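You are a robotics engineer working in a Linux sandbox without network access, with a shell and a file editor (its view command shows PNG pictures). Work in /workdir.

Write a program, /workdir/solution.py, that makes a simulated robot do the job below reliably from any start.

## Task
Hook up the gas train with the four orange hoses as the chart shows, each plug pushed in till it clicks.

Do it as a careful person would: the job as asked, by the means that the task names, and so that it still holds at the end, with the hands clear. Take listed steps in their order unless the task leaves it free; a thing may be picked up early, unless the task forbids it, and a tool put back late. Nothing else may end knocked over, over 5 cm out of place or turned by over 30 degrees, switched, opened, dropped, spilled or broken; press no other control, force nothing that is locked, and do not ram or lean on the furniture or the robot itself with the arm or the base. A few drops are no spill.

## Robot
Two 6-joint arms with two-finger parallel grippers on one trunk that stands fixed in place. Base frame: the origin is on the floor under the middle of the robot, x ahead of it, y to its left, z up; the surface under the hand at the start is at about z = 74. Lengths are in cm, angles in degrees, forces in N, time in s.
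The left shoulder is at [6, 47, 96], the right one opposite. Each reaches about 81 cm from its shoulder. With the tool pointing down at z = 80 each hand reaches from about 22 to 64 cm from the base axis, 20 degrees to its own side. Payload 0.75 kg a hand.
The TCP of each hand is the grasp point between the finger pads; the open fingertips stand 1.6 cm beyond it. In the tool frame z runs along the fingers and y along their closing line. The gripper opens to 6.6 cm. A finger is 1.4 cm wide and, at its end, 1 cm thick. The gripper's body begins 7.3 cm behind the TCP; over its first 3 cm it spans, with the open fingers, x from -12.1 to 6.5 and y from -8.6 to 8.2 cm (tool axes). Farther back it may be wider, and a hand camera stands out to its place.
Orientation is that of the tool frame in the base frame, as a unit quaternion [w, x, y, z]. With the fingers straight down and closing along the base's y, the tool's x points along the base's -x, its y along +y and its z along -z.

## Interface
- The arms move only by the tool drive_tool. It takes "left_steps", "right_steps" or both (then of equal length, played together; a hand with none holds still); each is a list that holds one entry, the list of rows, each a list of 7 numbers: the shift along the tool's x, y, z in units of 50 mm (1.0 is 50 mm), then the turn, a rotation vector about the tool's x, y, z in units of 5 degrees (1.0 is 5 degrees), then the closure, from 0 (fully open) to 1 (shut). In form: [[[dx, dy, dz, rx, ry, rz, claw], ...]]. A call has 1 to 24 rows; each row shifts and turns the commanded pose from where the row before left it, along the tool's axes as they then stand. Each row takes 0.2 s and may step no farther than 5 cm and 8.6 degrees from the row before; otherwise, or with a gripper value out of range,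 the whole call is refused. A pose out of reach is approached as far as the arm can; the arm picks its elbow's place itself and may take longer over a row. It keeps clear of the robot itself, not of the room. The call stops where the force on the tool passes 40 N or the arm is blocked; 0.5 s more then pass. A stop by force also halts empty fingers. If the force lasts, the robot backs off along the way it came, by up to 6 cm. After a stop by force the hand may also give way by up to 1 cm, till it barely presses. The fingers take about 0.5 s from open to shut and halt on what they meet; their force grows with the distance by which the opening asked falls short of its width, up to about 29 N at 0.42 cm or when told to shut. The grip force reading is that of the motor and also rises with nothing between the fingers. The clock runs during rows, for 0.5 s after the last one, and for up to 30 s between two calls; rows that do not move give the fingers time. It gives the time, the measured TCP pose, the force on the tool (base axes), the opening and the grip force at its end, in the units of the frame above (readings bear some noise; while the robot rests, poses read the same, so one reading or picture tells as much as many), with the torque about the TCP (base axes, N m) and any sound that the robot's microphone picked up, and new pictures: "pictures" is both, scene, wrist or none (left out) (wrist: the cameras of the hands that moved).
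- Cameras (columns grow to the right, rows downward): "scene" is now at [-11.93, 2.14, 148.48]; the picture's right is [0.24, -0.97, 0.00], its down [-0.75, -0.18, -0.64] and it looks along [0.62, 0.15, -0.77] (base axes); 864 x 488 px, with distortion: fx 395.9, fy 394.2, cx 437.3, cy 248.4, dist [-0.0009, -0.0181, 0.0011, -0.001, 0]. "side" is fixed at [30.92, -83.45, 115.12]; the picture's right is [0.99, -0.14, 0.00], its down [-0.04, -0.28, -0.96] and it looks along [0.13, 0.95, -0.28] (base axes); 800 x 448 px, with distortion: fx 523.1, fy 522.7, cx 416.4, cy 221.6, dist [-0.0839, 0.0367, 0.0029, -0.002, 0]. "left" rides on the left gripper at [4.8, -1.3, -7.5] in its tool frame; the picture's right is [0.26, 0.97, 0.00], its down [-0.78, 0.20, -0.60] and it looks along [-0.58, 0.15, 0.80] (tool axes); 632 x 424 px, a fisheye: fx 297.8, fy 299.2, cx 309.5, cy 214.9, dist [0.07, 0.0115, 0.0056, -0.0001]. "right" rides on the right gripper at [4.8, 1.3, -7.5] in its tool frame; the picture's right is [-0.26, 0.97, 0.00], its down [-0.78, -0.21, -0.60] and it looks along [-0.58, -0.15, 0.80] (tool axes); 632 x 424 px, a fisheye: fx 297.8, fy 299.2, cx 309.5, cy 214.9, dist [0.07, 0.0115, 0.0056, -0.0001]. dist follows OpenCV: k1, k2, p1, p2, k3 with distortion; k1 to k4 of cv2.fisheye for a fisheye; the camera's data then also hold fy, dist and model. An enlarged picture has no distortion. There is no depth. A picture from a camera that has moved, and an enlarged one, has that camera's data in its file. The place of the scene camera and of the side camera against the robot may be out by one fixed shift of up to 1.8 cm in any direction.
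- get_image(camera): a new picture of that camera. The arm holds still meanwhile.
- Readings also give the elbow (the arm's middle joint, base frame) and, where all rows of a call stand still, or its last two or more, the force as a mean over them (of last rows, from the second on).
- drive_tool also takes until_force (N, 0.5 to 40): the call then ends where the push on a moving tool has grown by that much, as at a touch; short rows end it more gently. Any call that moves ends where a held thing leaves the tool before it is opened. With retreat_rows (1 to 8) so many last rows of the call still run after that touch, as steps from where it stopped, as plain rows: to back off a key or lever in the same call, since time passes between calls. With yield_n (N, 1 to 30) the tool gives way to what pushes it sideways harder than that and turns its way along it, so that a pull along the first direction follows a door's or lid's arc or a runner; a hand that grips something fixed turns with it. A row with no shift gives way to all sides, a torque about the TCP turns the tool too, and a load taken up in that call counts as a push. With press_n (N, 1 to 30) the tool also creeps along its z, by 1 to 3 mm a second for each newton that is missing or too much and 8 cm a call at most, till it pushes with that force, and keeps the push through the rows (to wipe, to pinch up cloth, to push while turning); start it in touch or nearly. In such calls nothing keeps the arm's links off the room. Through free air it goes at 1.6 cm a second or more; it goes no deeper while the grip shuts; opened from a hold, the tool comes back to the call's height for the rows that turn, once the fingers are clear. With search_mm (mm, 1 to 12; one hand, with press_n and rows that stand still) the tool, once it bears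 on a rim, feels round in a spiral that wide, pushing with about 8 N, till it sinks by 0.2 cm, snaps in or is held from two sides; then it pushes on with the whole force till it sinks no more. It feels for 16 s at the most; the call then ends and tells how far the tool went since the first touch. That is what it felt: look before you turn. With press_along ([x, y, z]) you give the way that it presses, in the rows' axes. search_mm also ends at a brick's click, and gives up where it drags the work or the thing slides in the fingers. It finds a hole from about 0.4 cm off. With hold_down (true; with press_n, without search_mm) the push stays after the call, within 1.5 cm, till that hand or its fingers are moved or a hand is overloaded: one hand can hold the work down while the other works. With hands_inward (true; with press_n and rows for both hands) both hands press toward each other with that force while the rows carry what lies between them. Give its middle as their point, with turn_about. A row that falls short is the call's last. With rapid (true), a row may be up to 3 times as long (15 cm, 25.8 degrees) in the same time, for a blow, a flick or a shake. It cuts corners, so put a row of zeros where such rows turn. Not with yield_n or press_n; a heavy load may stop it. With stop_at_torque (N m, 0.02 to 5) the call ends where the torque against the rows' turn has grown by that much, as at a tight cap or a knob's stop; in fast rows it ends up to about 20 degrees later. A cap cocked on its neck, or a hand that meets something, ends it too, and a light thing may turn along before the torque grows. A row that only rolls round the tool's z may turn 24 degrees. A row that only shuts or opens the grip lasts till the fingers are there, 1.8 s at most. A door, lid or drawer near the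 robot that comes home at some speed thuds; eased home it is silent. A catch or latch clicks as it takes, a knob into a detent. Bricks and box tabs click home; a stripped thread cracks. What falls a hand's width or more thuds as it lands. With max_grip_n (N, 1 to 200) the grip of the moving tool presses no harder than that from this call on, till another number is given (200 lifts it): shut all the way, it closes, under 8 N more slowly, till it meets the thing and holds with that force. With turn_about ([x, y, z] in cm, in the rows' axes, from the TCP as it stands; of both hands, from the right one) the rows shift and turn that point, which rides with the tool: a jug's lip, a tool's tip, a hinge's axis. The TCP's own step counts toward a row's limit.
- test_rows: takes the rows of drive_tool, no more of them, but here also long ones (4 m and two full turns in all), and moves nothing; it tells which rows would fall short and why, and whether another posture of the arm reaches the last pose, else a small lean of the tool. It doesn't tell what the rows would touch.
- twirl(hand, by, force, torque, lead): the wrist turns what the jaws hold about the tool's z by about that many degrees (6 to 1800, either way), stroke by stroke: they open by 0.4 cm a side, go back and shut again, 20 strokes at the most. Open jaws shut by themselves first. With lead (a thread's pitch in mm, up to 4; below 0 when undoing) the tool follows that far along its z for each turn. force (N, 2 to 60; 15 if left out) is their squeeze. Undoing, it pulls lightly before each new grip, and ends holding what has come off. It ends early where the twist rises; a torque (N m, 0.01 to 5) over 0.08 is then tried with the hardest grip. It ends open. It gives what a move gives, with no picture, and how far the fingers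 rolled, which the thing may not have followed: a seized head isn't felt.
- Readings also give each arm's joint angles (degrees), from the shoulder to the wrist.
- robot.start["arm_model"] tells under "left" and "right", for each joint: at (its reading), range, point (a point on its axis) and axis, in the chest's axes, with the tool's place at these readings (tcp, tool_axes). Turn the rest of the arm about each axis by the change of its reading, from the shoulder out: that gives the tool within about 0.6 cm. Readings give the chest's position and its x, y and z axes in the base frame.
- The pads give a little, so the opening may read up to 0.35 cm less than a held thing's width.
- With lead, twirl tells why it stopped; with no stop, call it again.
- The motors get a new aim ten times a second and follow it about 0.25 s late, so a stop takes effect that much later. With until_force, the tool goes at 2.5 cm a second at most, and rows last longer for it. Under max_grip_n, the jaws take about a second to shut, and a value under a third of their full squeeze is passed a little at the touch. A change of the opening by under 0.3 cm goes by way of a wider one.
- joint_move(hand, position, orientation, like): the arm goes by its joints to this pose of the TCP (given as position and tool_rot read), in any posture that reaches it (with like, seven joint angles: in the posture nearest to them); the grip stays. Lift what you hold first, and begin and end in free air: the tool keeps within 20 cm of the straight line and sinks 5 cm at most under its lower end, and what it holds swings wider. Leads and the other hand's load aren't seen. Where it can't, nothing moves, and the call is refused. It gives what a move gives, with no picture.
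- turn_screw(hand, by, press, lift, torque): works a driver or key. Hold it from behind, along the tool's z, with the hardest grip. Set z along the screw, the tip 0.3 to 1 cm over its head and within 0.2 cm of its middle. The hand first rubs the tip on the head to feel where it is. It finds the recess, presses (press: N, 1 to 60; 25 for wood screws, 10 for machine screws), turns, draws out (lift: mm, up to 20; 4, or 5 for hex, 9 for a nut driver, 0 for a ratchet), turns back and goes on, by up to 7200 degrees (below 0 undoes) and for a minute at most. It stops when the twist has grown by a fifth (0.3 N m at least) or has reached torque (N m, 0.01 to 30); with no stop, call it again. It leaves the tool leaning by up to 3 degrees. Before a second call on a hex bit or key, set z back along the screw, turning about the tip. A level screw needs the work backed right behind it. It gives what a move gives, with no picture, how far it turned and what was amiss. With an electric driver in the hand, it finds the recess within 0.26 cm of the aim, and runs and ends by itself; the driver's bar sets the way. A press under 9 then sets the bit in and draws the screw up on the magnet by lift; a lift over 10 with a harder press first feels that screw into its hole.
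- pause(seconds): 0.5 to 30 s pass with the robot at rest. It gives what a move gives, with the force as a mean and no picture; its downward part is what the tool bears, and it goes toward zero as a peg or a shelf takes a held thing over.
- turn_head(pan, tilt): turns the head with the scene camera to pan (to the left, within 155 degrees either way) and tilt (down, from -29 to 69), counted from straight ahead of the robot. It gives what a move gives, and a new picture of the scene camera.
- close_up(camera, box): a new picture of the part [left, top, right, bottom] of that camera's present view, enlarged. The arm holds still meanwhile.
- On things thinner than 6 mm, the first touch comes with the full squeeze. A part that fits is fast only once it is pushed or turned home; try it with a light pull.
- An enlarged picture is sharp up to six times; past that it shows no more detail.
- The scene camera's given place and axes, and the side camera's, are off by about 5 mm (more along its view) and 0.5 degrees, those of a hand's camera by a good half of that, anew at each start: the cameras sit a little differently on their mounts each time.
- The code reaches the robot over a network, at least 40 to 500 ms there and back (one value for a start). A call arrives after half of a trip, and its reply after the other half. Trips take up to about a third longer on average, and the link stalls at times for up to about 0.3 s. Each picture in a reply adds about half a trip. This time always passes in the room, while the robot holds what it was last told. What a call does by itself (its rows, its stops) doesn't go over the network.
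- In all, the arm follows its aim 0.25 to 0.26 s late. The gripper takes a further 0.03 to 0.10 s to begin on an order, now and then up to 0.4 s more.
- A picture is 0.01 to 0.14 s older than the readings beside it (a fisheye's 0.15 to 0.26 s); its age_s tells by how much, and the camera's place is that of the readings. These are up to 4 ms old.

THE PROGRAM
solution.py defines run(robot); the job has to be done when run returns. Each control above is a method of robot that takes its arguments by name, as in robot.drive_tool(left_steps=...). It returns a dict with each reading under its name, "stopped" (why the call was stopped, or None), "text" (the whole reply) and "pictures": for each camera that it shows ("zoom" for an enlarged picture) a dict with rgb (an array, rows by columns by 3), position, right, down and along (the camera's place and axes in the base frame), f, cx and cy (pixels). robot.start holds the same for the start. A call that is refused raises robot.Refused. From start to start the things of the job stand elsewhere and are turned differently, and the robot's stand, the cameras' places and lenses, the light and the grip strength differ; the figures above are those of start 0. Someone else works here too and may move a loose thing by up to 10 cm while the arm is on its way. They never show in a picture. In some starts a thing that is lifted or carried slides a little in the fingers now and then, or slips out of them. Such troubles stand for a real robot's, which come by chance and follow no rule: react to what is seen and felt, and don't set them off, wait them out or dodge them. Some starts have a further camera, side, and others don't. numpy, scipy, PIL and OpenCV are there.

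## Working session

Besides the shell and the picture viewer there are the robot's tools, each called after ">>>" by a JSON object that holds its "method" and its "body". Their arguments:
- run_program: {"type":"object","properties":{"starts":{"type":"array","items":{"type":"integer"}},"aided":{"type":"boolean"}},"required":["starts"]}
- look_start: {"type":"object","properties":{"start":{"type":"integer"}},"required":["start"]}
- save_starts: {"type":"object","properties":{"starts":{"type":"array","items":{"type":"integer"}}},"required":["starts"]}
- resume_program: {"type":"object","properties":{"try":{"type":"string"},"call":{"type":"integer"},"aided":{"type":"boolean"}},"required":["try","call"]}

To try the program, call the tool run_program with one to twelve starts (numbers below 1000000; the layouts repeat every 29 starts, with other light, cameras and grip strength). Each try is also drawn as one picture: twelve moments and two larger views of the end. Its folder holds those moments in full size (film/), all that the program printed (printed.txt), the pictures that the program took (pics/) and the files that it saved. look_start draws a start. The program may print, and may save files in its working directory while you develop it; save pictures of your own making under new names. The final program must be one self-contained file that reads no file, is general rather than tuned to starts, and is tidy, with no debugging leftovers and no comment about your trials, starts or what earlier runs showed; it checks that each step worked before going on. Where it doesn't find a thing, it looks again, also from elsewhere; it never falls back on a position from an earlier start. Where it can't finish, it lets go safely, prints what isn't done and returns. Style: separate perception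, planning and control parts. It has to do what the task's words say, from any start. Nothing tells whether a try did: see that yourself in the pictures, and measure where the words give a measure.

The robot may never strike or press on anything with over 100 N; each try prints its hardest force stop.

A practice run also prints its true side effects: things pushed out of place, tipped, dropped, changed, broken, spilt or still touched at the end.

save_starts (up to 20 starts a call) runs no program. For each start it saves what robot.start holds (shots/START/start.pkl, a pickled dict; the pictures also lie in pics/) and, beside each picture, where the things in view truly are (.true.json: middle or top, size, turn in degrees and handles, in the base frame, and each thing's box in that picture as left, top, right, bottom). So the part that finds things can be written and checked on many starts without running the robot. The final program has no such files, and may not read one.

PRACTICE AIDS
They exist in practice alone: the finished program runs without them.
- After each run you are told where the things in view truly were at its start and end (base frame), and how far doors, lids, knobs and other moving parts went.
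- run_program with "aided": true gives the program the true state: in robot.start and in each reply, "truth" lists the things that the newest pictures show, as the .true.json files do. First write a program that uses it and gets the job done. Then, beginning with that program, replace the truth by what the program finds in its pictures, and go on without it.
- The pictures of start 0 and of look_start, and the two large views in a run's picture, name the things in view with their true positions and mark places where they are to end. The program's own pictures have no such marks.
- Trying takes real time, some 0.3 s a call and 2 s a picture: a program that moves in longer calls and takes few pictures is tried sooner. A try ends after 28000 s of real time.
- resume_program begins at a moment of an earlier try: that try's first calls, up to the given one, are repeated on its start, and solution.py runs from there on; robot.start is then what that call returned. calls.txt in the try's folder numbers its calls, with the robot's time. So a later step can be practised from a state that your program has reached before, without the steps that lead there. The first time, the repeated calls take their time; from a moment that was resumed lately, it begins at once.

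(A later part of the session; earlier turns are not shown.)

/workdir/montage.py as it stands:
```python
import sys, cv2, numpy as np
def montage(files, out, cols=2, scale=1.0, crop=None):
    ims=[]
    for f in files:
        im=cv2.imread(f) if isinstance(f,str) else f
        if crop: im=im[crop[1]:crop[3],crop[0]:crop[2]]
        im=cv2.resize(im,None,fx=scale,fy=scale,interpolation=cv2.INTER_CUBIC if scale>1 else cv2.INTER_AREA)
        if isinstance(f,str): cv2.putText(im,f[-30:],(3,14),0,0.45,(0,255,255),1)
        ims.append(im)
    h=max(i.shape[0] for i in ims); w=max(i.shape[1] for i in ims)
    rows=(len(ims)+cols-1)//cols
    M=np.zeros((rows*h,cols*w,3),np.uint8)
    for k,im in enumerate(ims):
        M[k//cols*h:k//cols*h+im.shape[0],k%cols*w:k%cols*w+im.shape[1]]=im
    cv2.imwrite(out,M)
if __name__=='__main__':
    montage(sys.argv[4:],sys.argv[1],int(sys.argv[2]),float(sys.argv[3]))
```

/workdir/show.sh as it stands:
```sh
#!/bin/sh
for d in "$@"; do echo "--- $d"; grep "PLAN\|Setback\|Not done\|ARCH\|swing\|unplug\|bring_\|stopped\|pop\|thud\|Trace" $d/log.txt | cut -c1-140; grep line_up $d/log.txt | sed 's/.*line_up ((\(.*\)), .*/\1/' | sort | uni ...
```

```bash
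cd /workdir; cat src/50_control.py
```

```text
# ----------------------------------------------------------------------------
# Control
# ----------------------------------------------------------------------------
class Setback(Exception):
    """A step did not work."""


class Rig:
    """The robot, its last readings and its two arms."""

    def __init__(self, robot):
        self.robot, self.reading = robot, robot.start
        self.arms = {hand: Arm(self, hand) for hand in HANDS}
        self.clicks = 0

    def call(self, control, **arguments):
        """Use one of the robot's controls, and listen for a plug's click."""
        try:
            reply = getattr(self.robot, control)(**arguments)
        except self.robot.Refused as refusal:
            raise Setback(f"the robot refused: {refusal}") from None
        heard = " ".join(line for line in reply["text"].splitlines() if line.startswith("heard"))
        self.clicks += "snap" in heard or "click" in heard
        if "left_position" in reply:
            self.reading = reply
        return reply

    def drive(self, paths):
        """Send each arm through its poses, a row for each, all at once."""
        count = max(len(path) for path in paths.values())
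        for first in range(0, count, 24):
            parts = {arm: [path[min(k, len(path) - 1)] for k in range(first, min(first + 24, count))]
                     for arm, path in paths.items()}
            self.call("drive_tool", **{f"{arm.hand}_steps": [arm.rows(part)] for arm, part in parts.items()})
            for arm, part in parts.items():
                arm.aim = arm.pose if self.reading["stopped"] else part[-1]
            if self.reading["stopped"]:
                raise Setback(self.reading["stopped"])

    def move(self, paths, speed=14.0):
        """Move the arms along their waypoints, easing in and out, at a mean speed in cm/s."""
        lengths = {arm: np.cumsum([0.0] + [max(np.linalg.norm(b.point - a.point), a.angle_to(b) / 1.75) + 1e-6
                                           for a, b in zip([arm.aim, *path], path)])
                   for arm, path in paths.items()}
        count = int(max(length[-1] for length in lengths.values()) / (0.2 * speed)) + 2
        shares = (1 - np.cos(np.pi * np.arange(1, count + 1) / count)) / 2
        eased = {}
        for arm, path in paths.items():
            stops = [arm.aim, *path, path[-1]]
            places = np.interp(shares * lengths[arm][-1], lengths[arm], np.arange(len(path) + 1))
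            eased[arm] = [stops[int(k)].toward(stops[int(k) + 1], k % 1) for k in places]
        self.drive(eased)

    def enlarged(self, camera, box):
        return View(self.call("close_up", camera=camera, box=box)["pictures"]["zoom"])

    def overview(self, points, pan=0.0, tilt=52.0):
        """An enlarged picture from the head that shows the points."""
        whole = View(self.call("turn_head", pan=pan, tilt=tilt)["pictures"]["scene"])
        return self.enlarged("scene", whole.box(points))


class Arm:
    """One arm: where it is, where it was sent, and its camera."""

    # Fine moves end with the big joints turning the same way each time, so that their friction
    # leaves them equally far behind.
    RUN_UP = np.array([1.0, -2.2, 1.6, 0.0, 0.0, 0.0])

    def __init__(self, rig, hand):
        self.rig, self.hand = rig, hand
        self.aim, self.opening = self.pose, min(self.width, FULL_OPENING)
        view = View(rig.reading["pictures"][hand])
        self.camera = view.placed(self.pose.inverse() @ view.pose)

    def read(self, name):
        return self.rig.reading[f"{self.hand}_{name}"]

    @property
    def pose(self):
        return Pose(self.read("position"), Rotation.from_quat(np.roll(self.read("tool_rot"), -1)).as_matrix())

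    @property
    def width(self):
        return self.read("width")

    @property
    def support(self):
        """The upward force on the tool."""
        return self.read("wrist_force")[2]

    def rows(self, poses):
        claw = 1 - self.opening / FULL_OPENING
        return [[float(v) for v in (*(a.local(b.point) / 5), *(rotation_vector(a.axes.T @ b.axes) / 5), claw)]
                for a, b in zip([self.aim, *poses], poses)]

    def move(self, *path, speed=14.0):
        self.rig.move({self: path}, speed)

    def grip(self, opening, rows=3):
        self.opening = opening
        self.rig.drive({self: [self.aim] * rows})

    def allowing_for_lag(self, goal):
        """Where to aim for the goal, if the arm trails its aim as it does now."""
        pose = self.pose
        return Pose(goal.point + self.aim.point - pose.point, self.aim.axes @ pose.axes.T @ goal.axes)

    def advance(self, goal, speed=6.0):
        """Go to the goal, with the last stretch along the fingers."""
        aim = self.allowing_for_lag(goal)
        ahead = self.aim.local(aim.point)
        run_up = [] if ahead[2] > max(1.5, 2 * np.hypot(*ahead[:2])) else [aim.backed(2.5)]
        self.move(*run_up, aim, speed=speed)
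        if np.linalg.norm(self.read("wrist_force")) > 18.0:
            raise Setback("the hand met something")

    def relax(self, lag):
        """Stop pressing: aim as far off the present pose as the arm trailed in free air."""
        self.move(lag @ self.pose, speed=3.0)

    @property
    def lag(self):
        """What takes the tool's pose to its aim."""
        return self.aim @ self.pose.inverse()

    def turn_joints(self, *targets):
        self.rig.drive({self: [forward(self.hand, q) for q in targets]})

    def settle(self):
        """Come down on the aim after a run-up."""
        self.nudge(np.zeros(3))

    def nudge(self, shift):
        """Shift the tool a little by the three big joints, so that it can be repeated to a millimetre."""
        q = inverse(self.hand, self.aim)
        start = q.copy()
        q[:3] += np.linalg.solve(jacobian(self.hand, q)[:, :3], shift)
        lift = self.RUN_UP * [0, 1, 0, 0, 0, 0]
        self.turn_joints(start + lift, q + self.RUN_UP, q + self.RUN_UP, q + (self.RUN_UP + lift) / 2,
                         q + lift, q + 0.6 * lift, q + 0.3 * lift, q)

    def sink(self, distance):
        """Go down by the shoulder alone."""
        q = inverse(self.hand, self.aim)
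        step = np.array([0, -distance / jacobian(self.hand, q)[2, 1], 0, 0, 0, 0])
        count = int(abs(distance) / 0.25) + 1
        self.turn_joints(*(q + step * k / count for k in range(1, count + 1)))

    def push(self, newtons):
        """Press down so much harder, by winding up each joint by its share of the load."""
        q = inverse(self.hand, self.aim)
        torques = -newtons * np.degrees(jacobian(self.hand, q)[2]) / 100
        count = int(abs(newtons) / 2.0) + 1
        self.turn_joints(*(q + torques / JOINT_STIFFNESS * k / count for k in range(1, count + 1)))

    def picture(self):
        return View(self.rig.call("get_image", camera=self.hand)["pictures"][self.hand])

    def enlarged(self, points, reach):
        return self.rig.enlarged(self.hand, self.camera.box(self.pose.local(points), reach))

    def finger_mask(self):
        """The pixels of the hand's camera that its own fingers fill."""
        mask = np.zeros(self.camera.rgb.shape[:2], np.uint8)
        points = finger_points(self.width)
        for finger in (points[points[:, 1] > 0], points[points[:, 1] < 0]):
            cv2.fillConvexPoly(mask, cv2.convexHull(self.camera.project(finger).astype(np.int32)), 255)
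        return cv2.dilate(mask, np.ones((15, 15), np.uint8))

    def reset(self, pose):
        """Go to a pose by the joints, whatever a stop has made of the aim."""
        q = inverse(self.hand, pose)
        self.rig.call("joint_move", hand=self.hand, position=pose.point.tolist(), like=np.insert(q, 2, 0.0).tolist(),
                      orientation=np.roll(Rotation.from_matrix(pose.axes).as_quat(), 1).tolist())
        self.aim = pose
```

```bash
cd /workdir; cat src/60_job.py; cat dev.py
```

```text
# ----------------------------------------------------------------------------
# The job
# ----------------------------------------------------------------------------
def port_name(port):
    return "the {1} port of the {0}".format(*PORTS[port])


class Job:
    """The steps of the work, each checked before the next."""

    SETBACKS_ALLOWED = 6
    HOVER = 0.5
    # Where the nose is tried, ahead of the hole and to its left as the hand's camera sees them.
    TRIES = ((0.22, 0.0), (0.44, 0.0), (0.0, 0.0), (0.22, 0.15), (0.22, -0.15), (0.66, 0.0), (-0.22, 0.0))

    def __init__(self, robot):
        self.rig = Rig(robot)
        self.arms = self.rig.arms
        self.rack = None
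        # What must be added to the places that the head's camera gives, and what each arm adds to a port's.
        self.scene_shift = np.zeros(3)
        self.port_shifts = {hand: np.zeros(3) for hand in HANDS}
        # For a hand that holds something: the path on which it can put it down.
        self.ways_down = {}

    # Moving and looking round --------------------------------------------------
    def travel(self, arm, goal, speed=14.0, hoses=()):
        arm.move(*route(arm.hand, self.rack, arm.aim, goal, arm.opening, hoses), speed=speed)

    def park(self, hands=HANDS, hoses=()):
        paths = {}
        for hand in hands:
            arm = self.arms[hand]
            if np.linalg.norm(arm.aim.point - parked(hand).point) > 0.5:
                paths[arm] = (route(hand, self.rack, arm.aim, parked(hand), arm.opening, hoses) if self.rack
                              else joint_path(hand, arm.aim, parked(hand)))
        if paths:
            self.rig.move(paths)

    def overview(self):
        self.park()
        return self.rig.overview([(x, y, z) for x, z in ((18, BENCH_Z), (56, PORT_Z + 2)) for y in (-42, 42)])

    def survey(self):
        """The hoses that lie on the bench; the first time also the rack."""
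        view = self.overview()
        if self.rack is None:
            ports = find_ports(view)
            if ports is None:
                raise Setback("the rack was not found")
            self.rack = Rack(ports)
        front = self.rack.x - self.scene_shift[0] - BASE_HALF_DEPTH
        hoses = BenchMap(view, (12, -52), (front + 1, 52)).find_hoses()
        return [hose.shifted(self.scene_shift) for hose in hoses]

    # Taking a hose from the bench ---------------------------------------------
    @staticmethod
    def bench_map(arm, centre, reach):
        return BenchMap(arm.picture(), centre - reach, centre + reach, centre[2], arm.finger_mask())

    def look_for_hose(self, arm, pinch, hoses):
        """How far the hose lies from where the head's camera saw it."""
        plug = pinch.hose.plugs[0]
        self.travel(arm, pinch.lookout().backed(2.5))
        for farther in (0.0, -3.5, 3.5):
            arm.move(pinch.lookout(farther), speed=6.0)
            shift, plugs = self.bench_map(arm, plug.point, 13.0).shift_from(hoses, 6.0)
            if shift is not None and distances([plug.point + shift], [p.point for p in plugs])[0] < 1.2:
                return shift
        raise Setback("the hose is no longer where it lay")

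    def pinch_hose(self, pinch, hoses):
        arm = self.arms[pinch.hand]
        arm.opening = pinch.opening
        shift = self.look_for_hose(arm, pinch, hoses)
        for height, reach in ((8.0, 1.3), (3.2, 1.1), (1.6, 0.8)):
            arm.advance(pinch.pose(shift).backed(height))
            aside = self.bench_map(arm, pinch.spot + shift, 5.0).snap_to_hose(pinch.piece + shift, reach)
            if aside is None:
                raise Setback("the hose is no longer where it lay")
            shift = shift + aside
        if not self.scene_shift.any():
            self.scene_shift = shift * [1, 0, 0]
            self.rack.ports = self.rack.ports + self.scene_shift
        self.touch_bench(arm, pinch.pose(shift))
        for opening in (1.6, 0.0) if pinch.lean else (0.0,):
            drop = (arm.opening - max(opening, 0.5)) / 2 * abs(np.sin(np.radians(pinch.lean)))
            arm.move(arm.aim.shifted(-drop * UP), speed=3.0)
            arm.grip(opening, rows=4)
        arm.move(arm.aim.backed(4.5), speed=5.0)
        if not 0.25 < arm.width < 0.9:
            raise Setback("the fingers did not close on one hose")
        self.ways_down[arm.hand] = hose_way_down(arm.hand, self.rack)

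    @staticmethod
    def touch_bench(arm, goal):
        """Step along the fingers till their tips rest lightly on the bench."""
        free = arm.support
        for _ in range(9):
            offset, lag = goal.local(arm.pose.point), arm.lag
            step = max(0.45, -offset[2] - 0.8)
            arm.move(arm.aim.shifted(goal.axes @ [*np.clip(-offset[:2], -0.3, 0.3), step]), speed=3.0)
            progress = goal.local(arm.pose.point)[2] - offset[2]
            if offset[2] + progress > -1.2 and arm.support > free + (2.0 if progress < 0.35 * step else 5.0):
                return arm.relax(lag)
        raise Setback("the fingertips did not find the bench")

    # Taking a hanging plug ---------------------------------------------------
    @staticmethod
    def look_for_plug(arm, guess, radius):
        view = arm.enlarged([guess.along(NOSE_END), guess.along(FERRULE_END - 1.0)], radius)
        plug = PlugFinder(view).find(guess, radius)
        return plug if plug and plug.point[2] > BENCH_Z + 2.0 and plug.axis[2] < -0.5 else None

    def spot_hanging_plug(self, arm, guess, heading, hoses):
        """Face a plug that should hang about there, and find it."""
        arm.opening = CATCH_OPENING
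        lookout = gripping(guess, heading).backed(11.0).shifted(-2.5 * UP)
        self.travel(arm, lookout.backed(2.0), hoses=hoses)
        for shift, radius in (((0, 0, 0), 7.0), ((0, 0, 0), 7.0), ((2.5, 0, -2), 10.0), ((-3, 0, -2), 10.0)):
            arm.move(Pose(lookout.world(shift), lookout.axes), speed=6.0)
            plug = self.look_for_plug(arm, guess, radius)
            if plug and self.rack.clearance(plug.point[None]) > 1.5 and plug.point[0] < self.rack.x - 3.0:
                return Pose(plug.point, frame_along(plug.axis + guess.axis, plug.axes[:, 0]))
        raise Setback("the hanging plug was not found")

    def take_plug(self, arm, plug, heading):
        """Close in on a plug before the hand and grip it; gives its pose in the tool's frame."""
        arm.advance(gripping(plug, heading).backed(4.5))
        for radius in (3.5, 1.5, 1.5, 1.5, 1.5):
            seen = self.look_for_plug(arm, plug, radius) or self.look_for_plug(arm, plug, 2 * radius)
            if seen is None:
                raise Setback("the plug went out of sight")
            plug, held = seen, arm.pose.inverse() @ seen
            if np.all(np.abs(GRIPPED_PLUG.local(held.point)) < [0.4, 0.3 * arm.opening - 0.5, 0.3]):
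                arm.grip(0.0, rows=5)
                if 1.1 < arm.width < 1.85:
                    return Pose(held.point * [1, 0, 1], frame_along(held.axis * [1, 0, 1] + NOSE_IN_TOOL, held.axes[:, 0]))
                break
            arm.advance(gripping(plug, heading))
        raise Setback("the fingers did not close on the plug")

    def hand_over(self, plan):
        """Lift the pinched hose and pass its far plug to the other hand."""
        giver, taker = self.arms[plan.pinch.hand], self.arms[plan.hand]
        lifted, line, plug = plan_handover(self.rack, plan)
        x, y, _ = giver.aim.point
        clear = pinching(np.array([min(x, self.rack.x - 13), y, 86.0]), plan.pinch.heading, max(plan.pinch.tip, 15), 0.0)
        giver.move(clear, *joint_path(giver.hand, clear, lifted), speed=8.0)
        held = self.take_plug(taker, self.spot_hanging_plug(taker, plug, plan.heading, line), plan.heading)
        raised = gripping(Pose([*plug.point[:2], PORT_Z + 6.0], POINTING_DOWN), plan.heading)
        line, plug = hanging_hose((raised @ GRIPPED_PLUG).along(FERRULE_END), plan.arch, 90, HOSE_LENGTH)
        lowered = pinching(line[int(len(line) * plan.pinch.long_end / HOSE_LENGTH)], plan.arch + 180, LIFT_TIP, 0.0)
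        self.rig.move({taker: [raised], giver: [lowered]}, 6.0)
        self.ways_down = {taker.hand: plug_way_down(taker.hand, self.rack)}
        giver.grip(3.5)
        giver.move(giver.aim.backed(7.0), *joint_path(giver.hand, giver.aim.backed(7.0), parked(giver.hand)))
        return held

    # Plugging in -------------------------------------------------------------
    def sight(self, arm, port, held, mouth, radius=0.0):
        """One more picture's word on the held plug, in the tool's frame, and on the port's mouth."""
        plug = arm.pose @ held.pose
        view = arm.enlarged([plug.along(FERRULE_END - 0.3), mouth.pose.along(-PORT_H)], 1.1 + 0.7 * radius)
        plug, found = PlugFinder(view).locate(plug), PortFinder(view, PORTS[port][1]).locate(mouth.pose, radius)
        if plug:
            held.add(arm.pose.inverse() @ plug)
        if found:
            mouth.add(found)
        return plug and found

    def line_up(self, arm, port, heading, held, mouth, offset):
        """Bring the nose to this offset over the hole; gives its height there."""
        aside = offset[0] * heading_vector(heading) + offset[1] * heading_vector(heading + 90)
        for count in range(9):
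            if not self.sight(arm, port, held, mouth):
                arm.settle()
                continue
            plug, up = arm.pose @ held.pose, mouth.pose.axis
            miss = mouth.pose.along(self.HOVER) + across(aside, up) - plug.along(NOSE_END)
            if angle_between(plug.axis, -up) > 7.0:
                arm.move(arm.allowing_for_lag(over_port(held.pose, mouth.pose, heading, 1.2)), speed=4.0)
                arm.settle()
            elif np.linalg.norm(across(miss, up)) > 0.1 + 0.01 * count or abs(miss @ up) > 0.3:
                arm.nudge(miss)
            else:
                return self.HOVER - miss @ up
        raise Setback(f"the plug could not be lined up with {port_name(port)}")

    def push_home(self, arm, height):
        """Feel whether the nose enters, and if so push till the plug clicks."""
        hover, lag, level, clicks = arm.aim, arm.lag, arm.pose.point[2] - height, self.rig.clicks
        arm.sink(height + 0.4)
        arm.push(5.0)
        for count in range(12):
            arm.push(3.5)
            depth = level - arm.pose.point[2]
            if self.rig.clicks > clicks and depth > 0.6:
                arm.relax(lag)
                return True
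            if depth < min(0.34 + 0.07 * count, 0.7) or arm.support > 26.0:
                break
        arm.move(hover.shifted(0.5 * UP), speed=3.0)
        arm.settle()
        return False

    def plug_in(self, arm, port, heading, held):
        """Carry the held plug to the port and push it home."""
        held = Average(held, 2)
        mouth = Average(Pose(self.rack.ports[port] + self.port_shifts[arm.hand], np.eye(3)), 0)

        def over(height, before):
            return over_port(held.pose, mouth.pose, heading, height).shifted(-before * heading_vector(heading))

        self.travel(arm, over(3.5, 4.0), speed=8.0)
        for height, before in ((2.5, 3.5), (2.0, 5.0), (3.0, 7.0)):
            arm.move(arm.allowing_for_lag(over(height, before)), speed=4.0)
            if self.sight(arm, port, held, mouth, 1.0 + before):
                break
        else:
            raise Setback(f"{port_name(port)} or the plug for it was not seen")
        arm.move(arm.allowing_for_lag(over(1.8, 0.5)), speed=4.0)
        self.sight(arm, port, held, mouth, 1.0)
        arm.move(arm.allowing_for_lag(over(0.8, 0.0)), speed=4.0)
        arm.settle()
        self.port_shifts[arm.hand] = mouth.pose.point - self.rack.ports[port]
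        for offset in self.TRIES:
            if self.push_home(arm, self.line_up(arm, port, heading, held, mouth, offset)):
                self.rack.plugged.add(port)
                self.ways_down.clear()
                return self.let_go(arm)
        raise Setback(f"the plug did not go into {port_name(port)}")

    @staticmethod
    def let_go(arm):
        arm.grip(max(arm.opening, RELEASE_OPENING))
        arm.move(arm.aim.backed(7.0), speed=10.0)

    def swing_forward(self, port, arch):
        """Turn a seated plug in its port, so that its hose hangs before the rack."""
        plan = plan_swing(self.rack, port, arch)
        if plan is None:
            raise Setback("the dangling plug is out of reach")
        hand, start, end = plan
        arm = self.arms[hand]
        plug = upright_plug(self.rack.ports[port] + self.port_shifts[hand], -HEX_END)
        arm.opening = RELEASE_OPENING
        self.travel(arm, gripping(plug, start).backed(9.0))
        arm.move(gripping(plug, start).backed(7.0), speed=6.0)
        plug = self.look_for_plug(arm, plug, 2.5)
        if plug is None:
            raise Setback(f"the plug in {port_name(port)} was not found")
        held, lag = self.take_plug(arm, plug, start), arm.lag
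        count = int(abs(end - start) / 12) + 1
        for _ in range(count):
            plug = arm.pose @ held
            turned = Pose(plug.point, turn(plug.axis, (start - end) / count) @ plug.axes) @ held.inverse()
            arm.move(lag @ turned, speed=5.0)
        self.let_go(arm)

    # The links ---------------------------------------------------------------
    def begin_link(self, links):
        """Take a hose from the bench and plug one end in."""
        hoses = self.survey()
        plan = plan_link(self.rack, links, hoses)
        if plan is None:
            raise Setback("no hose lies within reach")
        self.pinch_hose(plan.pinch, hoses)
        held = self.hand_over(plan)
        self.plug_in(self.arms[plan.hand], plan.first, plan.heading, held)

    def finish_link(self, first, second):
        """Plug in the end that dangles from the first port."""
        lines = {arch: dangling(self.rack, first, arch)[0] - self.scene_shift for arch in range(-180, 180, 3)}
        for _ in range(4):
            arch = find_arch(self.overview(), lines)
            line, plug = dangling(self.rack, first, arch)
            plan = abs(arch) > 112 and plan_second_plug(self.rack, second, plug, arch)
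            if plan:
                break
            self.swing_forward(first, arch)
        else:
            raise Setback("the dangling plug is out of reach")
        hand, at_plug, at_port = plan
        arm = self.arms[hand]
        held = self.take_plug(arm, self.spot_hanging_plug(arm, plug, at_plug, line), at_plug)
        self.ways_down[hand] = [arm.aim]
        self.plug_in(arm, second, at_port, held)

    def recover(self):
        """Put down what the hands hold, the empty hand going first, and bring both back."""
        for arm in sorted(self.arms.values(), key=lambda arm: arm.hand in self.ways_down):
            way = self.ways_down.pop(arm.hand, None)
            if way and arm.width > 0.25:
                arm.move(arm.aim.shifted(2.0 * UP), speed=4.0)
                self.travel(arm, way[0], speed=8.0)
                arm.move(*way, speed=6.0)
            if np.linalg.norm(arm.aim.point - parked(arm.hand).point) > 0.5:
                self.let_go(arm)
                self.park([arm.hand])

    def open_links(self):
        return [link for link in LINKS if not (self.rack and self.rack.plugged >= set(link))]

    def next_step(self):
        for link in self.open_links():
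            for first, second in (link, link[::-1]):
                if self.rack and first in self.rack.plugged:
                    return self.finish_link(first, second)
        return self.begin_link(self.open_links())

    def work(self):
        setbacks, upset = 0, False
        while upset or (self.open_links() and setbacks <= self.SETBACKS_ALLOWED):
            try:
                if upset:
                    self.recover()
                else:
                    self.next_step()
                upset = False
            except Setback as setback:
                print("Setback:", setback)
                setbacks += 1
                upset = setbacks <= self.SETBACKS_ALLOWED + 4
        self.park()
        for first, second in self.open_links():
            print(f"Not done: {port_name(first)} is not joined to {port_name(second)}.")


def run(robot):
    Job(robot).work()
import glob, json, pickle, sys, time
for _f in sorted(glob.glob('/workdir/src/*.py')): exec(compile(open(_f).read(),_f,'exec'))
np.set_printoptions(precision=2,suppress=True,linewidth=200)
from montage import montage
def load(f):
    f=f.replace('.png','').replace('.json','')
    p=json.load(open(f+'.json')); p['rgb']=cv2.imread(f+'.png')[:,:,::-1].copy(); return p
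def true_plugs(s):
    T={}
    for f in glob.glob(f'/workdir/shots/{s%29}/pics/*.true.json'):
        for t in json.load(open(f))['things']:
            if t['name']=='hose plug': T[tuple(t['centre'])]=t
    return list(T.values())
def draw(view,fits,scale=1.0,gamma=0.7):
    im=(255*(view.rgb[:,:,::-1]/255.)**gamma).astype(np.uint8); im=cv2.resize(im,None,fx=scale,fy=scale,interpolation=cv2.INTER_CUBIC)
    for outline,f in fits:
        if f is None: continue
        eye=(f.axes.T@(view.pose.point-f.point))[None]
        for ends,w,_,rnd,dark in outline(eye):
            P=view.project(ends[0]@f.axes.T+f.point); w=np.broadcast_to(w,(1,len(P)))[0]
            for (a,b),k in zip(P,w):
                if k>0: cv2.line(im,tuple(np.round(((a+.5)*scale-.5)*16).astype(int)),tuple(np.round(((b+.5)*scale-.5)*16).astype(int)),(0,255,0) if dark>0 else (255,0,255),1,cv2.LINE_AA,4)
    return im
def records(d):
    """recorded fits of a try, each with its view"""
    R=pickle.load(open(d+'/rec.pkl','rb')); Z=[(f,json.load(open(f))) for f in sorted(glob.glob(d+'/pics/*_zoom.json'))]
    for r in R:
        m=[f for f,j in Z if np.allclose(j['position'],r['cam'],atol=.006) and np.allclose([j['cx'],j['cy']],r['centre'],atol=.06)]
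        r['file']=m[0] if m else None
    return R
```

```bash
cd /workdir; ./show.sh runs/025_start2 runs/025_start3 runs/025_start9 runs/025_start5; ls runs/025_start2 runs/025_start2/film
```

```text
--- runs/025_start2
[  3     5s] PLAN (0, 2) right heading 20 arch 132.0 pinch [32.35  8.7  74.37] long 23.5 hd -99 tip 0 lean 0 open 2.8 cpu 5.3
[ 73   159s] ARCH 120
[107   232s] PLAN (1, 3) right heading 15 arch 132.0 pinch [36.62 -0.64 74.37] long 23.5 hd -89 tip 0 lean 10 open 2.8 cpu 3.6
[140   306s] Setback: the fingers did not close on the plug
[152   338s] PLAN (1, 3) right heading 15 arch 132.0 pinch [31.76 13.93 74.37] long 23.5 hd -91 tip 0 lean 0 open 2.8 cpu 3.7
[178   385s] Setback: the hanging plug was not found
[189   414s] PLAN (1, 3) right heading 15 arch 132.0 pinch [31.95 15.43 74.37] long 23.5 hd -88 tip 0 lean 0 open 2.8 cpu 3.4
[217   465s] Setback: the hanging plug was not found
[228   494s] PLAN (1, 3) right heading 15 arch 132.0 pinch [31.96 14.81 74.37] long 23.5 hd -91 tip 0 lean 0 open 2.8 cpu 2.7
[254   541s] Setback: the hanging plug was not found
[265   569s] PLAN (1, 3) right heading 15 arch 132.0 pinch [32.05 14.32 74.37] long 23.5 hd -88 tip 0 lean 0 open 2.8 cpu 2.5
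[291   613s] Setback: the hanging plug was not found
[302   640s] PLAN (1, 3) left heading -15 arch -132.0 pinch [ 29.39 -22.91  74.37] long 23.5 hd 91 tip 0 lean 0 open 2.8 cpu 2.4
[309   651s] Setback: the hose is no longer where it lay
[314   660s] PLAN (1, 3) left heading -15 arch -132.0 pinch [ 29.39 -22.91  74.37] long 23.5 hd 93 tip 0 lean 0 open 2.8 cpu 2.5
[321   674s] Setback: the hose is no longer where it lay
[324   680s] Not done: the red port of the trap is not joined to the red port of the washer.
[324   680s] Not done: the white port of the washer is not joined to the red port of the dryer.
[324   680s] Not done: the white port of the dryer is not joined to the red port of the bubbler.
      2 0.22, 0.0;      1 0.44, 0.0;
--- runs/025_start3
[  3     5s] PLAN (4, 5) left heading -15 arch -132.0 pinch [34.29 -4.32 74.37] long 23.5 hd 106 tip 0 lean 0 open 2.8 cpu 5.3
[ 67   142s] ARCH -120
[100   213s] PLAN (1, 3) left heading 0 arch -125.0 pinch [39.5  -6.39 74.37] long 23.5 hd 82 tip 0 lean 0 open 2.8 cpu 3.8
[153   325s] ARCH -120
[201   424s] PLAN (6, 7) right heading 0 arch 125.0 pinch [28.82 16.09 74.37] long 23.5 hd -101 tip 0 lean -10 open 2.8 cpu 2.1
[241   497s] Setback: the plug went out of sight
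[244   510s]     r [56.93 -5.17 90.88] F[-5 -2  4] w5.04 q[ 54  54  54 -73  61  53] ['stopped in row 23 (right hand): the force on the tool 
[244   510s] Setback: stopped in row 23 (right hand): the force on the tool passed its limit at 52 N (the readings are from after the stop);
[256   540s] PLAN (6, 7) right heading 0 arch 125.0 pinch [37.97 12.46 74.37] long 23.5 hd -88 tip 0 lean 0 open 2.8 cpu 1.8
[289   612s] Setback: the plug went out of sight
[301   647s] PLAN (6, 7) right heading 0 arch 125.0 pinch [35.72 13.32 74.37] long 23.5 hd -100 tip 0 lean 0 open 2.8 cpu 2.2
[338   727s] Setback: the fingers did not close on the plug
[350   756s] PLAN (6, 7) right heading 0 arch 125.0 pinch [38.19 13.12 74.37] long 23.5 hd -82 tip 0 lean 0 open 2.8 cpu 2.3
[377   806s] Setback: the hanging plug was not found
[388   831s] PLAN (6, 7) right heading 0 arch 125.0 pinch [45.32 22.11 74.37] long 23.5 hd -88 tip 0 lean 20 open 2.8 cpu 1.1
[415   877s] Setback: the hanging plug was not found
[426   901s] PLAN (6, 7) right heading 0 arch 125.0 pinch [38.1  12.93 74.37] long 23.5 hd -89 tip 0 lean 0 open 2.8 cpu 0.8
[454   944s] Setback: the hanging plug was not found
[463   967s] Not done: the blue port of the gas in is not joined to the white port of the trap.
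[463   967s] Not done: the white port of the dryer is not joined to the red port of the bubbler.
      4 0.22, 0.0;      2 0.44, 0.0;
--- runs/025_start9
[  3     6s] PLAN (4, 5) right heading 15 arch 132.0 pinch [35.89 17.18 74.37] long 22.5 hd -103 tip 0 lean 0 open 2.8 cpu 5.2
[ 62   142s] ARCH 102
[ 62   142s] == swing_forward [5, 102]
[ 80   188s] ARCH 135
[123   280s] PLAN (6, 7) right heading 5 arch 130.0 pinch [31.2  11.44 74.37] long 23.5 hd -78 tip 0 lean 0 open 2.8 cpu 3.4
[177   398s] ARCH 132
[215   482s] PLAN (1, 3) left heading -5 arch -130.0 pinch [36.75  6.23 74.37] long 23.5 hd 102 tip 15 lean -10 open 2.8 cpu 1.2
[249   552s] Setback: the fingers did not close on the plug
[261   582s] PLAN (1, 3) left heading -5 arch -130.0 pinch [ 32.25 -12.62  74.37] long 23.5 hd 85 tip 0 lean 0 open 2.8 cpu 1.3
[287   636s] Setback: the hanging plug was not found
[298   669s] PLAN (1, 3) left heading -5 arch -130.0 pinch [ 31.44 -12.03  74.37] long 23.5 hd 83 tip 0 lean 0 open 2.8 cpu 1.3
[328   739s] Setback: the plug went out of sight
[340   777s] PLAN (1, 3) left heading -5 arch -130.0 pinch [ 33.04 -12.16  74.37] long 23.5 hd 77 tip 0 lean 0 open 2.8 cpu 2.5
[369   841s] Setback: the plug went out of sight
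[381   878s] PLAN (1, 3) left heading -5 arch -130.0 pinch [ 32.99 -12.74  74.37] long 23.5 hd 80 tip 0 lean 0 open 2.8 cpu 2.2
[407   935s] Setback: the hanging plug was not found
[418   968s] PLAN (1, 3) left heading -5 arch -130.0 pinch [ 32.73 -13.03  74.37] long 23.5 hd 80 tip 0 lean 0 open 2.8 cpu 2.3
[442  1028s] Setback: the hand met something
[453  1058s] PLAN (1, 3) left heading -5 arch -130.0 pinch [ 32.9  -12.67  74.37] long 23.5 hd 79 tip 0 lean 0 open 2.8 cpu 2.2
[480  1116s] Setback: the plug went out of sight
[490  1152s] Not done: the blue port of the gas in is not joined to the white port of the trap.
[490  1152s] Not done: the red port of the trap is not joined to the red port of the washer.
      4 0.22, 0.0;      1 0.44, 0.0;
--- runs/025_start5
[  3     5s] PLAN (1, 3) left heading -15 arch -132.0 pinch [ 33.08 -30.7   74.37] long 23.5 hd 105 tip 0 lean 0 open 2.8 cpu 5.2
[ 17    34s] Setback: the fingers did not close on one hose
[ 22    44s] PLAN (1, 3) left heading -15 arch -132.0 pinch [ 33.12 -30.71  74.37] long 23.5 hd 102 tip 0 lean 0 open 2.8 cpu 4.6
[ 36    71s] Setback: the fingers did not close on one hose
[ 41    80s] PLAN (1, 3) left heading -15 arch -132.0 pinch [ 32.8  -30.48  74.37] long 23.5 hd 102 tip 0 lean 0 open 2.8 cpu 5.3
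[ 96   198s] ARCH -150
[127   258s] PLAN (0, 2) right heading 20 arch 132.0 pinch [34.97 -4.04 74.37] long 23.5 hd -96 tip 15 lean 0 open 2.8 cpu 3.8
[188   377s] ARCH 117
[221   439s] PLAN (4, 5) right heading 5 arch 130.0 pinch [38.43  7.99 74.37] long 24.5 hd -79 tip 0 lean 20 open 2.6 cpu 2.2
[253   497s] Setback: the fingers did not close on the plug
[265   525s] PLAN (4, 5) right heading 5 arch 130.0 pinch [31.93  9.64 74.37] long 23.5 hd -84 tip 0 lean 0 open 2.8 cpu 1.5
[325   648s] ARCH 96
[325   648s] == swing_forward [5, 96]
[328   655s] Setback: the plug in the red port of the dryer was not found
[333   664s] ARCH 96
[333   664s] == swing_forward [5, 96]
[336   670s] Setback: the plug in the red port of the dryer was not found
[341   680s] ARCH 96
[341   680s] == swing_forward [5, 96]
[344   686s] Setback: the plug in the red port of the dryer was not found
[349   696s] ARCH 96
[349   696s] == swing_forward [5, 96]
[352   702s] Setback: the plug in the red port of the dryer was not found
[355   710s] Not done: the white port of the washer is not joined to the red port of the dryer.
[355   710s] Not done: the white port of the dryer is not joined to the red port of the bubbler.
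      5 0.22, 0.0;      1 0.44, 0.0;
runs/025_start2:
calls.txt
film
film.png
log.txt
pics
printed.txt
rec.pkl
solution.py

runs/025_start2/film:
00_0s.png
01_47s.png
02_74s.png
03_111s.png
04_142s.png
05_204s.png
06_245s.png
07_338s.png
08_414s.png
09_548s.png
10_638s.png
11_681s.png
```

```bash
cd /workdir; awk -F'[][]' '{split($2,a," "); if (a[1]>=107 && a[1]<=218) print}' runs/025_start2/log.txt | cut -c1-230
```

```text
[107   232s] find_hoses [([[27.2, 2.6], [32.0, -28.3]], 0.09), ([[34.5, -25.6], [39.1, 5.4]], 0.1), ([[30.4, -5.7], [41.9, -34.7]], 0.31)]
[107   232s] PLAN (1, 3) right heading 15 arch 132.0 pinch [36.62 -0.64 74.37] long 23.5 hd -89 tip 0 lean 10 open 2.8 cpu 3.6
[107   232s] == pinch_hose []
[108   243s]     l [34.17  5.98 92.37] F[-3  8 -1] w2.75 q[ 59  27  78  -9  70 -27] 
[109   245s]     l [34.52  5.27 90.37] F[ 0 -1  2] w2.75 q[ 59  30  78  -9  67 -27] 
[110   245s] shift_from (array([-0.91, -2.19,  0.  ]), [array([36.27,  3.22])])
[111   248s]     l [34.28 -2.48 83.04] F[-3  7  1] w2.75 q[ 64  50  56 -10  71 -23] 
[112   248s] snap_to_hose [ 0.52  0.01 -0.  ]
[113   251s]     l [35.15 -3.15 79.  ] F[-2  3  2] w2.75 q[ 63  55  54 -10  66 -23] 
[114   251s] snap_to_hose [ 0.18  0.   -0.  ]
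[115   253s]     l [35.87 -2.74 76.88] F[-5  9  2] w2.75 q[ 62  57  53 -10  66 -23] 
[116   253s] snap_to_hose [ 0.16  0.   -0.  ]
[116   253s] == touch_bench []
[117   255s]     l [36.18 -2.84 76.37] F[-5  9  1] w2.75 q[ 62  58  52 -10  66 -24] 
[118   256s]     l [36.25 -2.75 76.13] F[-5 10  5] w2.8 q[ 62  59  52 -10  65 -24] 
[119   257s]     l [36.28 -2.77 76.12] F[-8 14 10] w2.84 q[ 62  59  52 -10  66 -24] 
[120   258s]     l [36.28 -2.77 76.13] F[-5  8  7] w2.84 q[ 62  59  52 -10  66 -24] 
[121   260s]     l [36.28 -2.77 76.13] F[-8 11  7] w2.83 q[ 62  59  52 -10  66 -24] 
[122   261s]     l [36.27 -2.84 76.02] F[-6  9  5] w1.63 q[ 62  59  52 -10  66 -24] 
[123   262s]     l [36.28 -2.86 76.01] F[-3  3  6] w1.64 q[ 62  59  52 -10  66 -24] 
[124   264s]     l [36.49 -3.03 76.01] F[-1  1  2] w0.58 q[ 62  59  52 -10  65 -24] 
[125   266s]     l [36.04 -2.38 78.73] F[ 5 -7 -4] w0.58 q[ 62  56  53 -10  69 -24] 
[125   266s] == hand_over []
[126   272s]     l [ 23.91   7.36 102.06] F[ 4 -6  1] w0.57 q[ 71  -2 105 -15  51  30] 
[126   272s] == spot_hanging_plug [15]
[127   278s]     r [22.12 -6.41 88.5 ] F[ 0 -4  2] w4.94 q[ 93  27 114 -80  68 126] 
[128   279s]     r [23.52 -5.92 87.69] F[ 0 -6  2] w4.94 q[ 91  28 114 -82  66 127] 
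[129   279s] PlugFinder find [36.74 -1.43 83.05] [ 0.44  0.24 -0.86] s0.44 d[ 2.67  2.57 -1.95] true [32.1, -4.9, 82.8] yaw 112.0 tilt 18
[129   279s] == take_plug [15]
[130   284s]     r [26.16 -4.68 86.6 ] F[-1 -6  3] w4.94 q[ 87  33 112 -90  66 134] ["right hand out of reach, approached as far as the arm can: row 4 (row 4: the arm would meet the robot's body; short by 0.7 cm and 1.0 degrees)"]
[131   284s] PlugFinder find [32.5  -3.09 83.16] [ 0.19 -0.23 -0.96] s0.48 d[-4.23 -1.66  0.11] true [32.3, -4.6, 82.7] yaw 112.0 tilt 17
[132   289s]     r [26.19 -4.59 86.6 ] F[-1 -6  4] w4.94 q[ 87  33 112 -90  66 134] ["right hand out of reach, approached as far as the arm can: row 2 (row 2: the arm would meet the robot's body; short by 0.9 cm and 1.0 degrees)"]
[133   289s] PlugFinder find [32.95 -2.71 83.2 ] [ 0.21 -0.21 -0.95] s0.57 d[0.45 0.38 0.04] true [33.0, -4.0, 82.7] yaw 112.0 tilt 17
[134   293s]     r [26.23 -4.54 86.61] F[-1 -4  3] w4.94 q[ 87  33 112 -90  66 134] ["right hand out of reach, approached as far as the arm can: row 1 (row 1: the arm would meet the robot's body; short by 0.3 cm and 0.0 degrees)"]
[135   293s] PlugFinder find [32.58 -2.99 83.21] [ 0.19 -0.22 -0.96] s0.51 d[-0.37 -0.27  0.01] true [32.6, -4.3, 82.7] yaw 112.0 tilt 17
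[136   297s]     r [26.27 -4.5  86.61] F[-1 -4  3] w4.94 q[ 87  33 112 -90  66 134] ["right hand out of reach, approached as far as the arm can: row 1 (row 1: the arm would meet the robot's body; short by 0.3 cm and 0.0 degrees)"]
[137   297s] PlugFinder find [32.55 -3.   83.22] [ 0.2  -0.22 -0.96] s0.52 d[-0.04 -0.02  0.01] true [32.8, -4.1, 82.7] yaw 112.0 tilt 17
[138   302s]     r [26.29 -4.48 86.61] F[-1 -4  4] w4.94 q[ 87  33 112 -90  66 134] ["right hand out of reach, approached as far as the arm can: row 1 (row 1: the arm would meet the robot's body; short by 0.3 cm and 0.0 degrees)"]
[139   302s] PlugFinder find [32.35 -3.02 83.27] [ 0.15 -0.23 -0.96] s0.51 d[-0.2  -0.02  0.05] true [32.8, -4.1, 82.7] yaw 112.0 tilt 17
[140   306s]     r [26.31 -4.46 86.61] F[-2 -2  3] w4.94 q[ 87  33 112 -90  66 134] ["right hand out of reach, approached as far as the arm can: row 1 (row 1: the arm would meet the robot's body; short by 0.3 cm and 0.0 degrees)"]
[140   306s] Setback: the fingers did not close on the plug
[140   306s] == recover []
[141   307s]     r [26.32 -4.45 86.61] F[-2 -3  4] w4.94 q[ 87  33 112 -90  66 134] 
[142   309s]     r [20.27 -5.78 88.3 ] F[ 2  6 -4] w4.94 q[ 96  29 114 -82  71 133] 
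[143   315s]     r [  6.37 -64.28  87.87] F[ 0  4 -2] w4.94 q[-89  -1 135   0  76 -95] 
[144   317s]     r [  0.79 -65.73  86.83] F[-1  3  1] w4.94 q[-98   8 129  -8  79 -99] 
[145   319s]     l [ 23.7    7.61 103.41] F[ 0  0 -4] w0.57 q[ 71  -2 103 -14  54  29] 
[146   323s]     l [31.58  2.64 98.03] F[-5  4 -1] w0.57 q[ 53  16  89  22  52 -47] 
[147   328s]     l [32.23 11.62 77.78] F[1 0 2] w0.57 q[ 49  29 109  20  31 -58] 
[148   330s]     l [32.11 11.74 77.68] F[0 0 2] w2.68 q[ 49  29 110  20  31 -58] 
[149   332s]     l [31.91 13.72 83.74] F[ 4 -4 -4] w2.68 q[ 47  19 111  16  40 -55] 
[150   337s]     l [ 28.02  42.75 103.85] F[ 3 -2  2] w2.68 q[ 10 -26 119   1  86  10] 
[150   337s] == begin_link []
[150   337s] == survey []
[152   338s] find_hoses [([[31.8, -11.5], [33.9, 19.9]], 0.05), ([[32.0, -28.3], [27.2, 2.6]], 0.13), ([[30.6, -5.4], [41.9, -34.5]], 1.0)]
[152   338s] PLAN (1, 3) right heading 15 arch 132.0 pinch [31.76 13.93 74.37] long 23.5 hd -91 tip 0 lean 0 open 2.8 cpu 3.7
[152   338s] == pinch_hose []
[153   349s]     l [32.   20.42 92.67] F[-4  4  0] w2.74 q[ 46   7 107   0  66 -45] 
[154   351s]     l [32.35 20.03 90.52] F[ 1 -1  2] w2.74 q[ 46  10 108   0  61 -45] 
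[155   351s] shift_from (array([-0.54, -3.13,  0.  ]), [array([31.53, 16.82])])
[156   355s]     l [31.27 10.83 83.57] F[0 0 1] w2.74 q[ 55  28  96   0  58 -36] 
[157   355s] snap_to_hose [-0.05  0.   -0.  ]
[158   357s]     l [31.31 10.64 78.94] F[ 1 -1  2] w2.74 q[ 55  32  98   0  50 -36] 
[159   357s] snap_to_hose [ 0.2 -0.   0. ]
[160   359s]     l [31.12 10.87 77.02] F[0 2 2] w2.74 q[ 55  35  98   0  48 -36] 
[161   359s] snap_to_hose [ 0.13 -0.    0.  ]
[161   359s] == touch_bench []
[162   361s]     l [31.07 10.91 76.22] F[-4  3  1] w2.74 q[ 55  36  97   0  48 -36] 
[163   362s]     l [31.31 10.68 75.8 ] F[-3  5  4] w2.78 q[ 55  37  96   0  47 -36] 
[164   363s]     l [31.36 10.66 75.78] F[-8  8 13] w2.82 q[ 55  37  96   0  47 -36] 
[165   364s]     l [31.34 10.66 75.79] F[-5  5  4] w2.78 q[ 55  37  96   0  48 -36] 
[166   366s]     l [31.36 10.65 75.79] F[-3  4  3] w2.78 q[ 55  37  96   0  48 -36] 
[167   367s]     l [31.45 10.61 75.8 ] F[-3  4  2] w0.5 q[ 55  37  96   0  48 -37] 
[168   369s]     l [31.24 10.96 79.03] F[-1  0 -5] w0.5 q[ 55  33  96   0  54 -37] 
[168   369s] == hand_over []
[169   375s]     l [ 23.88   7.43 101.83] F[ 3 -4 -2] w0.5 q[ 71  -2 105 -15  50  30] 
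[169   375s] == spot_hanging_plug [15]
[170   378s]     r [  3.35 -62.11  86.3 ] F[ 1 -4 -1] w4.94 q[-97  -8 144  -3  65 -98] ["right hand out of reach, approached as far as the arm can: row 6 (row 6: the arm would meet the robot's body; short by 0.3 cm and 1.0 degrees
[171   378s]     r [  3.41 -62.04  86.31] F[ 1 -3 -2] w4.94 q[-97  -8 144  -2  65 -98] ["right hand out of reach, approached as far as the arm can: row 1 (row 1: the arm would meet the robot's body; short by 0.5 cm and 0.0 degrees
[172   378s] PlugFinder find None true [32.7, -5.9, 86.9] yaw 109.0 tilt 23
[173   380s]     r [  3.41 -62.02  86.31] F[ 0 -4 -2] w4.94 q[-97  -8 144  -2  65 -98] 
[174   380s] PlugFinder find None true [32.7, -6.0, 87.0] yaw 109.0 tilt 23
[175   382s]     r [  1.01 -62.33  87.87] F[ 2  0 -4] w4.94 q[-103   -9  141   -4   69 -103] 
[176   382s] PlugFinder find None true [32.6, -6.0, 87.0] yaw 109.0 tilt 23
[177   385s]     r [  6.15 -62.76  88.21] F[-1 -4  0] w4.94 q[-90 -11 142   0  70 -93] 
[178   385s] PlugFinder find None true [33.7, -5.2, 87.0] yaw 110.0 tilt 23
[178   385s] Setback: the hanging plug was not found
[178   385s] == recover []
[179   387s]     r [  6.16 -62.73  88.2 ] F[ 0 -4 -1] w4.94 q[-90 -11 142   0  70 -93] 
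[180   389s]     r [  6.16 -64.67  94.33] F[ 0  1 -4] w4.94 q[-90 -14 131   0  85 -93] 
[181   394s]     r [  9.7  -96.98  77.2 ] F[-4 11  4] w4.94 q[-67  70  51 -56  99 -57] ['right hand out of reach, approached as far as the arm can: row 17 (row 17: joint 2 at its end (1 is at the shoulder); short by 1.2 cm and 3.0
[182   395s]     l [ 23.75   7.61 103.34] F[ 1 -1 -3] w0.5 q[ 71  -2 103 -15  54  29] 
[183   400s]     l [31.66  2.61 98.05] F[-5  4  0] w0.5 q[ 53  16  89  22  53 -46] 
[184   405s]     l [32.15 11.62 77.85] F[ 0 -1  2] w0.5 q[ 49  29 110  19  31 -57] 
[185   406s]     l [32.11 11.69 77.76] F[0 0 2] w2.7 q[ 49  29 110  20  31 -57] 
[186   408s]     l [31.87 13.56 83.69] F[ 3 -4 -2] w2.7 q[ 47  19 111  16  40 -55] 
[187   413s]     l [ 27.99  42.73 103.84] F[4 0 2] w2.7 q[ 10 -26 119   1  86   9] 
[187   413s] == begin_link []
[187   413s] == survey []
[189   414s] find_hoses [([[34.1, 20.9], [31.3, -10.4]], 0.05), ([[32.0, -28.3], [27.2, 2.6]], 0.09), ([[41.8, -34.4], [31.1, -5.0]], 0.32)]
[189   414s] PLAN (1, 3) right heading 15 arch 132.0 pinch [31.95 15.43 74.37] long 23.5 hd -88 tip 0 lean 0 open 2.8 cpu 3.4
[189   414s] == pinch_hose []
[190   425s]     l [32.14 21.46 92.61] F[-3  4  0] w2.7 q[ 44   6 108   0  65 -43] 
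[191   427s]     l [32.5  20.99 90.46] F[ 0 -1  3] w2.7 q[ 44   9 110   0  61 -43] 
[192   427s] shift_from (None, [])
[193   429s]     l [31.84 17.82 90.18] F[-2  4  0] w2.7 q[ 48  12 105   0  62 -39] 
[194   429s] shift_from (array([-0.78, -2.97,  0.  ]), [array([31.46, 17.94])])
[195   432s]     l [31.5  12.07 83.92] F[1 0 2] w2.7 q[ 54  25  99   0  56 -34] 
[196   432s] snap_to_hose [ 0.06  0.   -0.  ]
[197   435s]     l [31.16 12.3  78.82] F[ 0 -1  3] w2.7 q[ 54  31 101   0  48 -34] 
[198   435s] snap_to_hose [ 0.29  0.01 -0.  ]
[199   436s]     l [31.04 12.54 77.  ] F[-3  3  2] w2.7 q[ 54  33 101   0  47 -34] 
[200   436s] snap_to_hose [ 0.16  0.   -0.  ]
[200   436s] == touch_bench []
[201   438s]     l [31.32 12.55 76.36] F[-4  4  3] w2.7 q[ 54  34 100   0  46 -34] 
[202   440s]     l [31.64 12.47 75.92] F[-4  4  2] w2.7 q[ 53  35 100   0  46 -34] 
[203   441s]     l [31.7  12.44 75.75] F[-5  6  9] w2.75 q[ 53  36 100   0  46 -34] 
[204   442s]     l [31.7  12.44 75.75] F[-4  5  4] w2.75 q[ 53  36 100   0  46 -34] 
[205   443s]     l [31.71 12.43 75.75] F[-5  5  3] w2.74 q[ 53  36 100   0  46 -34] 
[206   445s]     l [31.85 12.28 75.76] F[-2  1  3] w0.5 q[ 53  36 100   0  45 -35] 
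[207   447s]     l [31.58 12.7  79.21] F[ 0 -1 -3] w0.5 q[ 53  31 100   0  51 -35] 
[207   447s] == hand_over []
[208   453s]     l [ 23.8    7.62 101.47] F[ 2  0 -4] w0.5 q[ 71  -2 106 -15  50  30] 
[208   453s] == spot_hanging_plug [15]
[209   457s]     r [  2.98 -69.75  74.89] F[ 1 -3 -4] w4.94 q[-88  15 152 -56  13 -52] ["right hand out of reach, approached as far as the arm can: row 15 (row 15: the arm would meet the robot's body; short by 1.0 cm and 2.0 degre
[210   458s]     r [  2.73 -69.55  73.14] F[1 4 2] w4.94 q[-89  20 152 -77  11 -32] 
[211   458s] PlugFinder find None true [32.1, -6.1, 86.7] yaw 109.0 tilt 22
[212   460s]     r [  2.73 -69.59  73.12] F[1 3 3] w4.94 q[-89  20 152 -77  11 -32] 
[213   460s] PlugFinder find None true [32.7, -5.7, 86.7] yaw 110.0 tilt 22
[214   462s]     r [  0.82 -69.78  75.21] F[ 0  2 -4] w4.94 q[-94  14 151 -49  13 -65] 
[215   462s] PlugFinder find None true [32.6, -5.8, 86.7] yaw 109.0 tilt 22
[216   465s]     r [  3.   -69.98  75.21] F[-1 -1  1] w4.94 q[-88  14 152 -55  13 -53] ["right hand out of reach, approached as far as the arm can: row 4 (row 4: the arm would meet the robot's body; short by 1.4 cm and 0.0 degrees
[217   465s] PlugFinder find None true [32.6, -5.8, 86.8] yaw 109.0 tilt 22
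[217   465s] Setback: the hanging plug was not found
[217   465s] == recover []
[218   467s]     r [  3.   -69.93  75.2 ] F[ 0 -1  1] w4.94 q[-88  14 152 -55  13 -53] 
```

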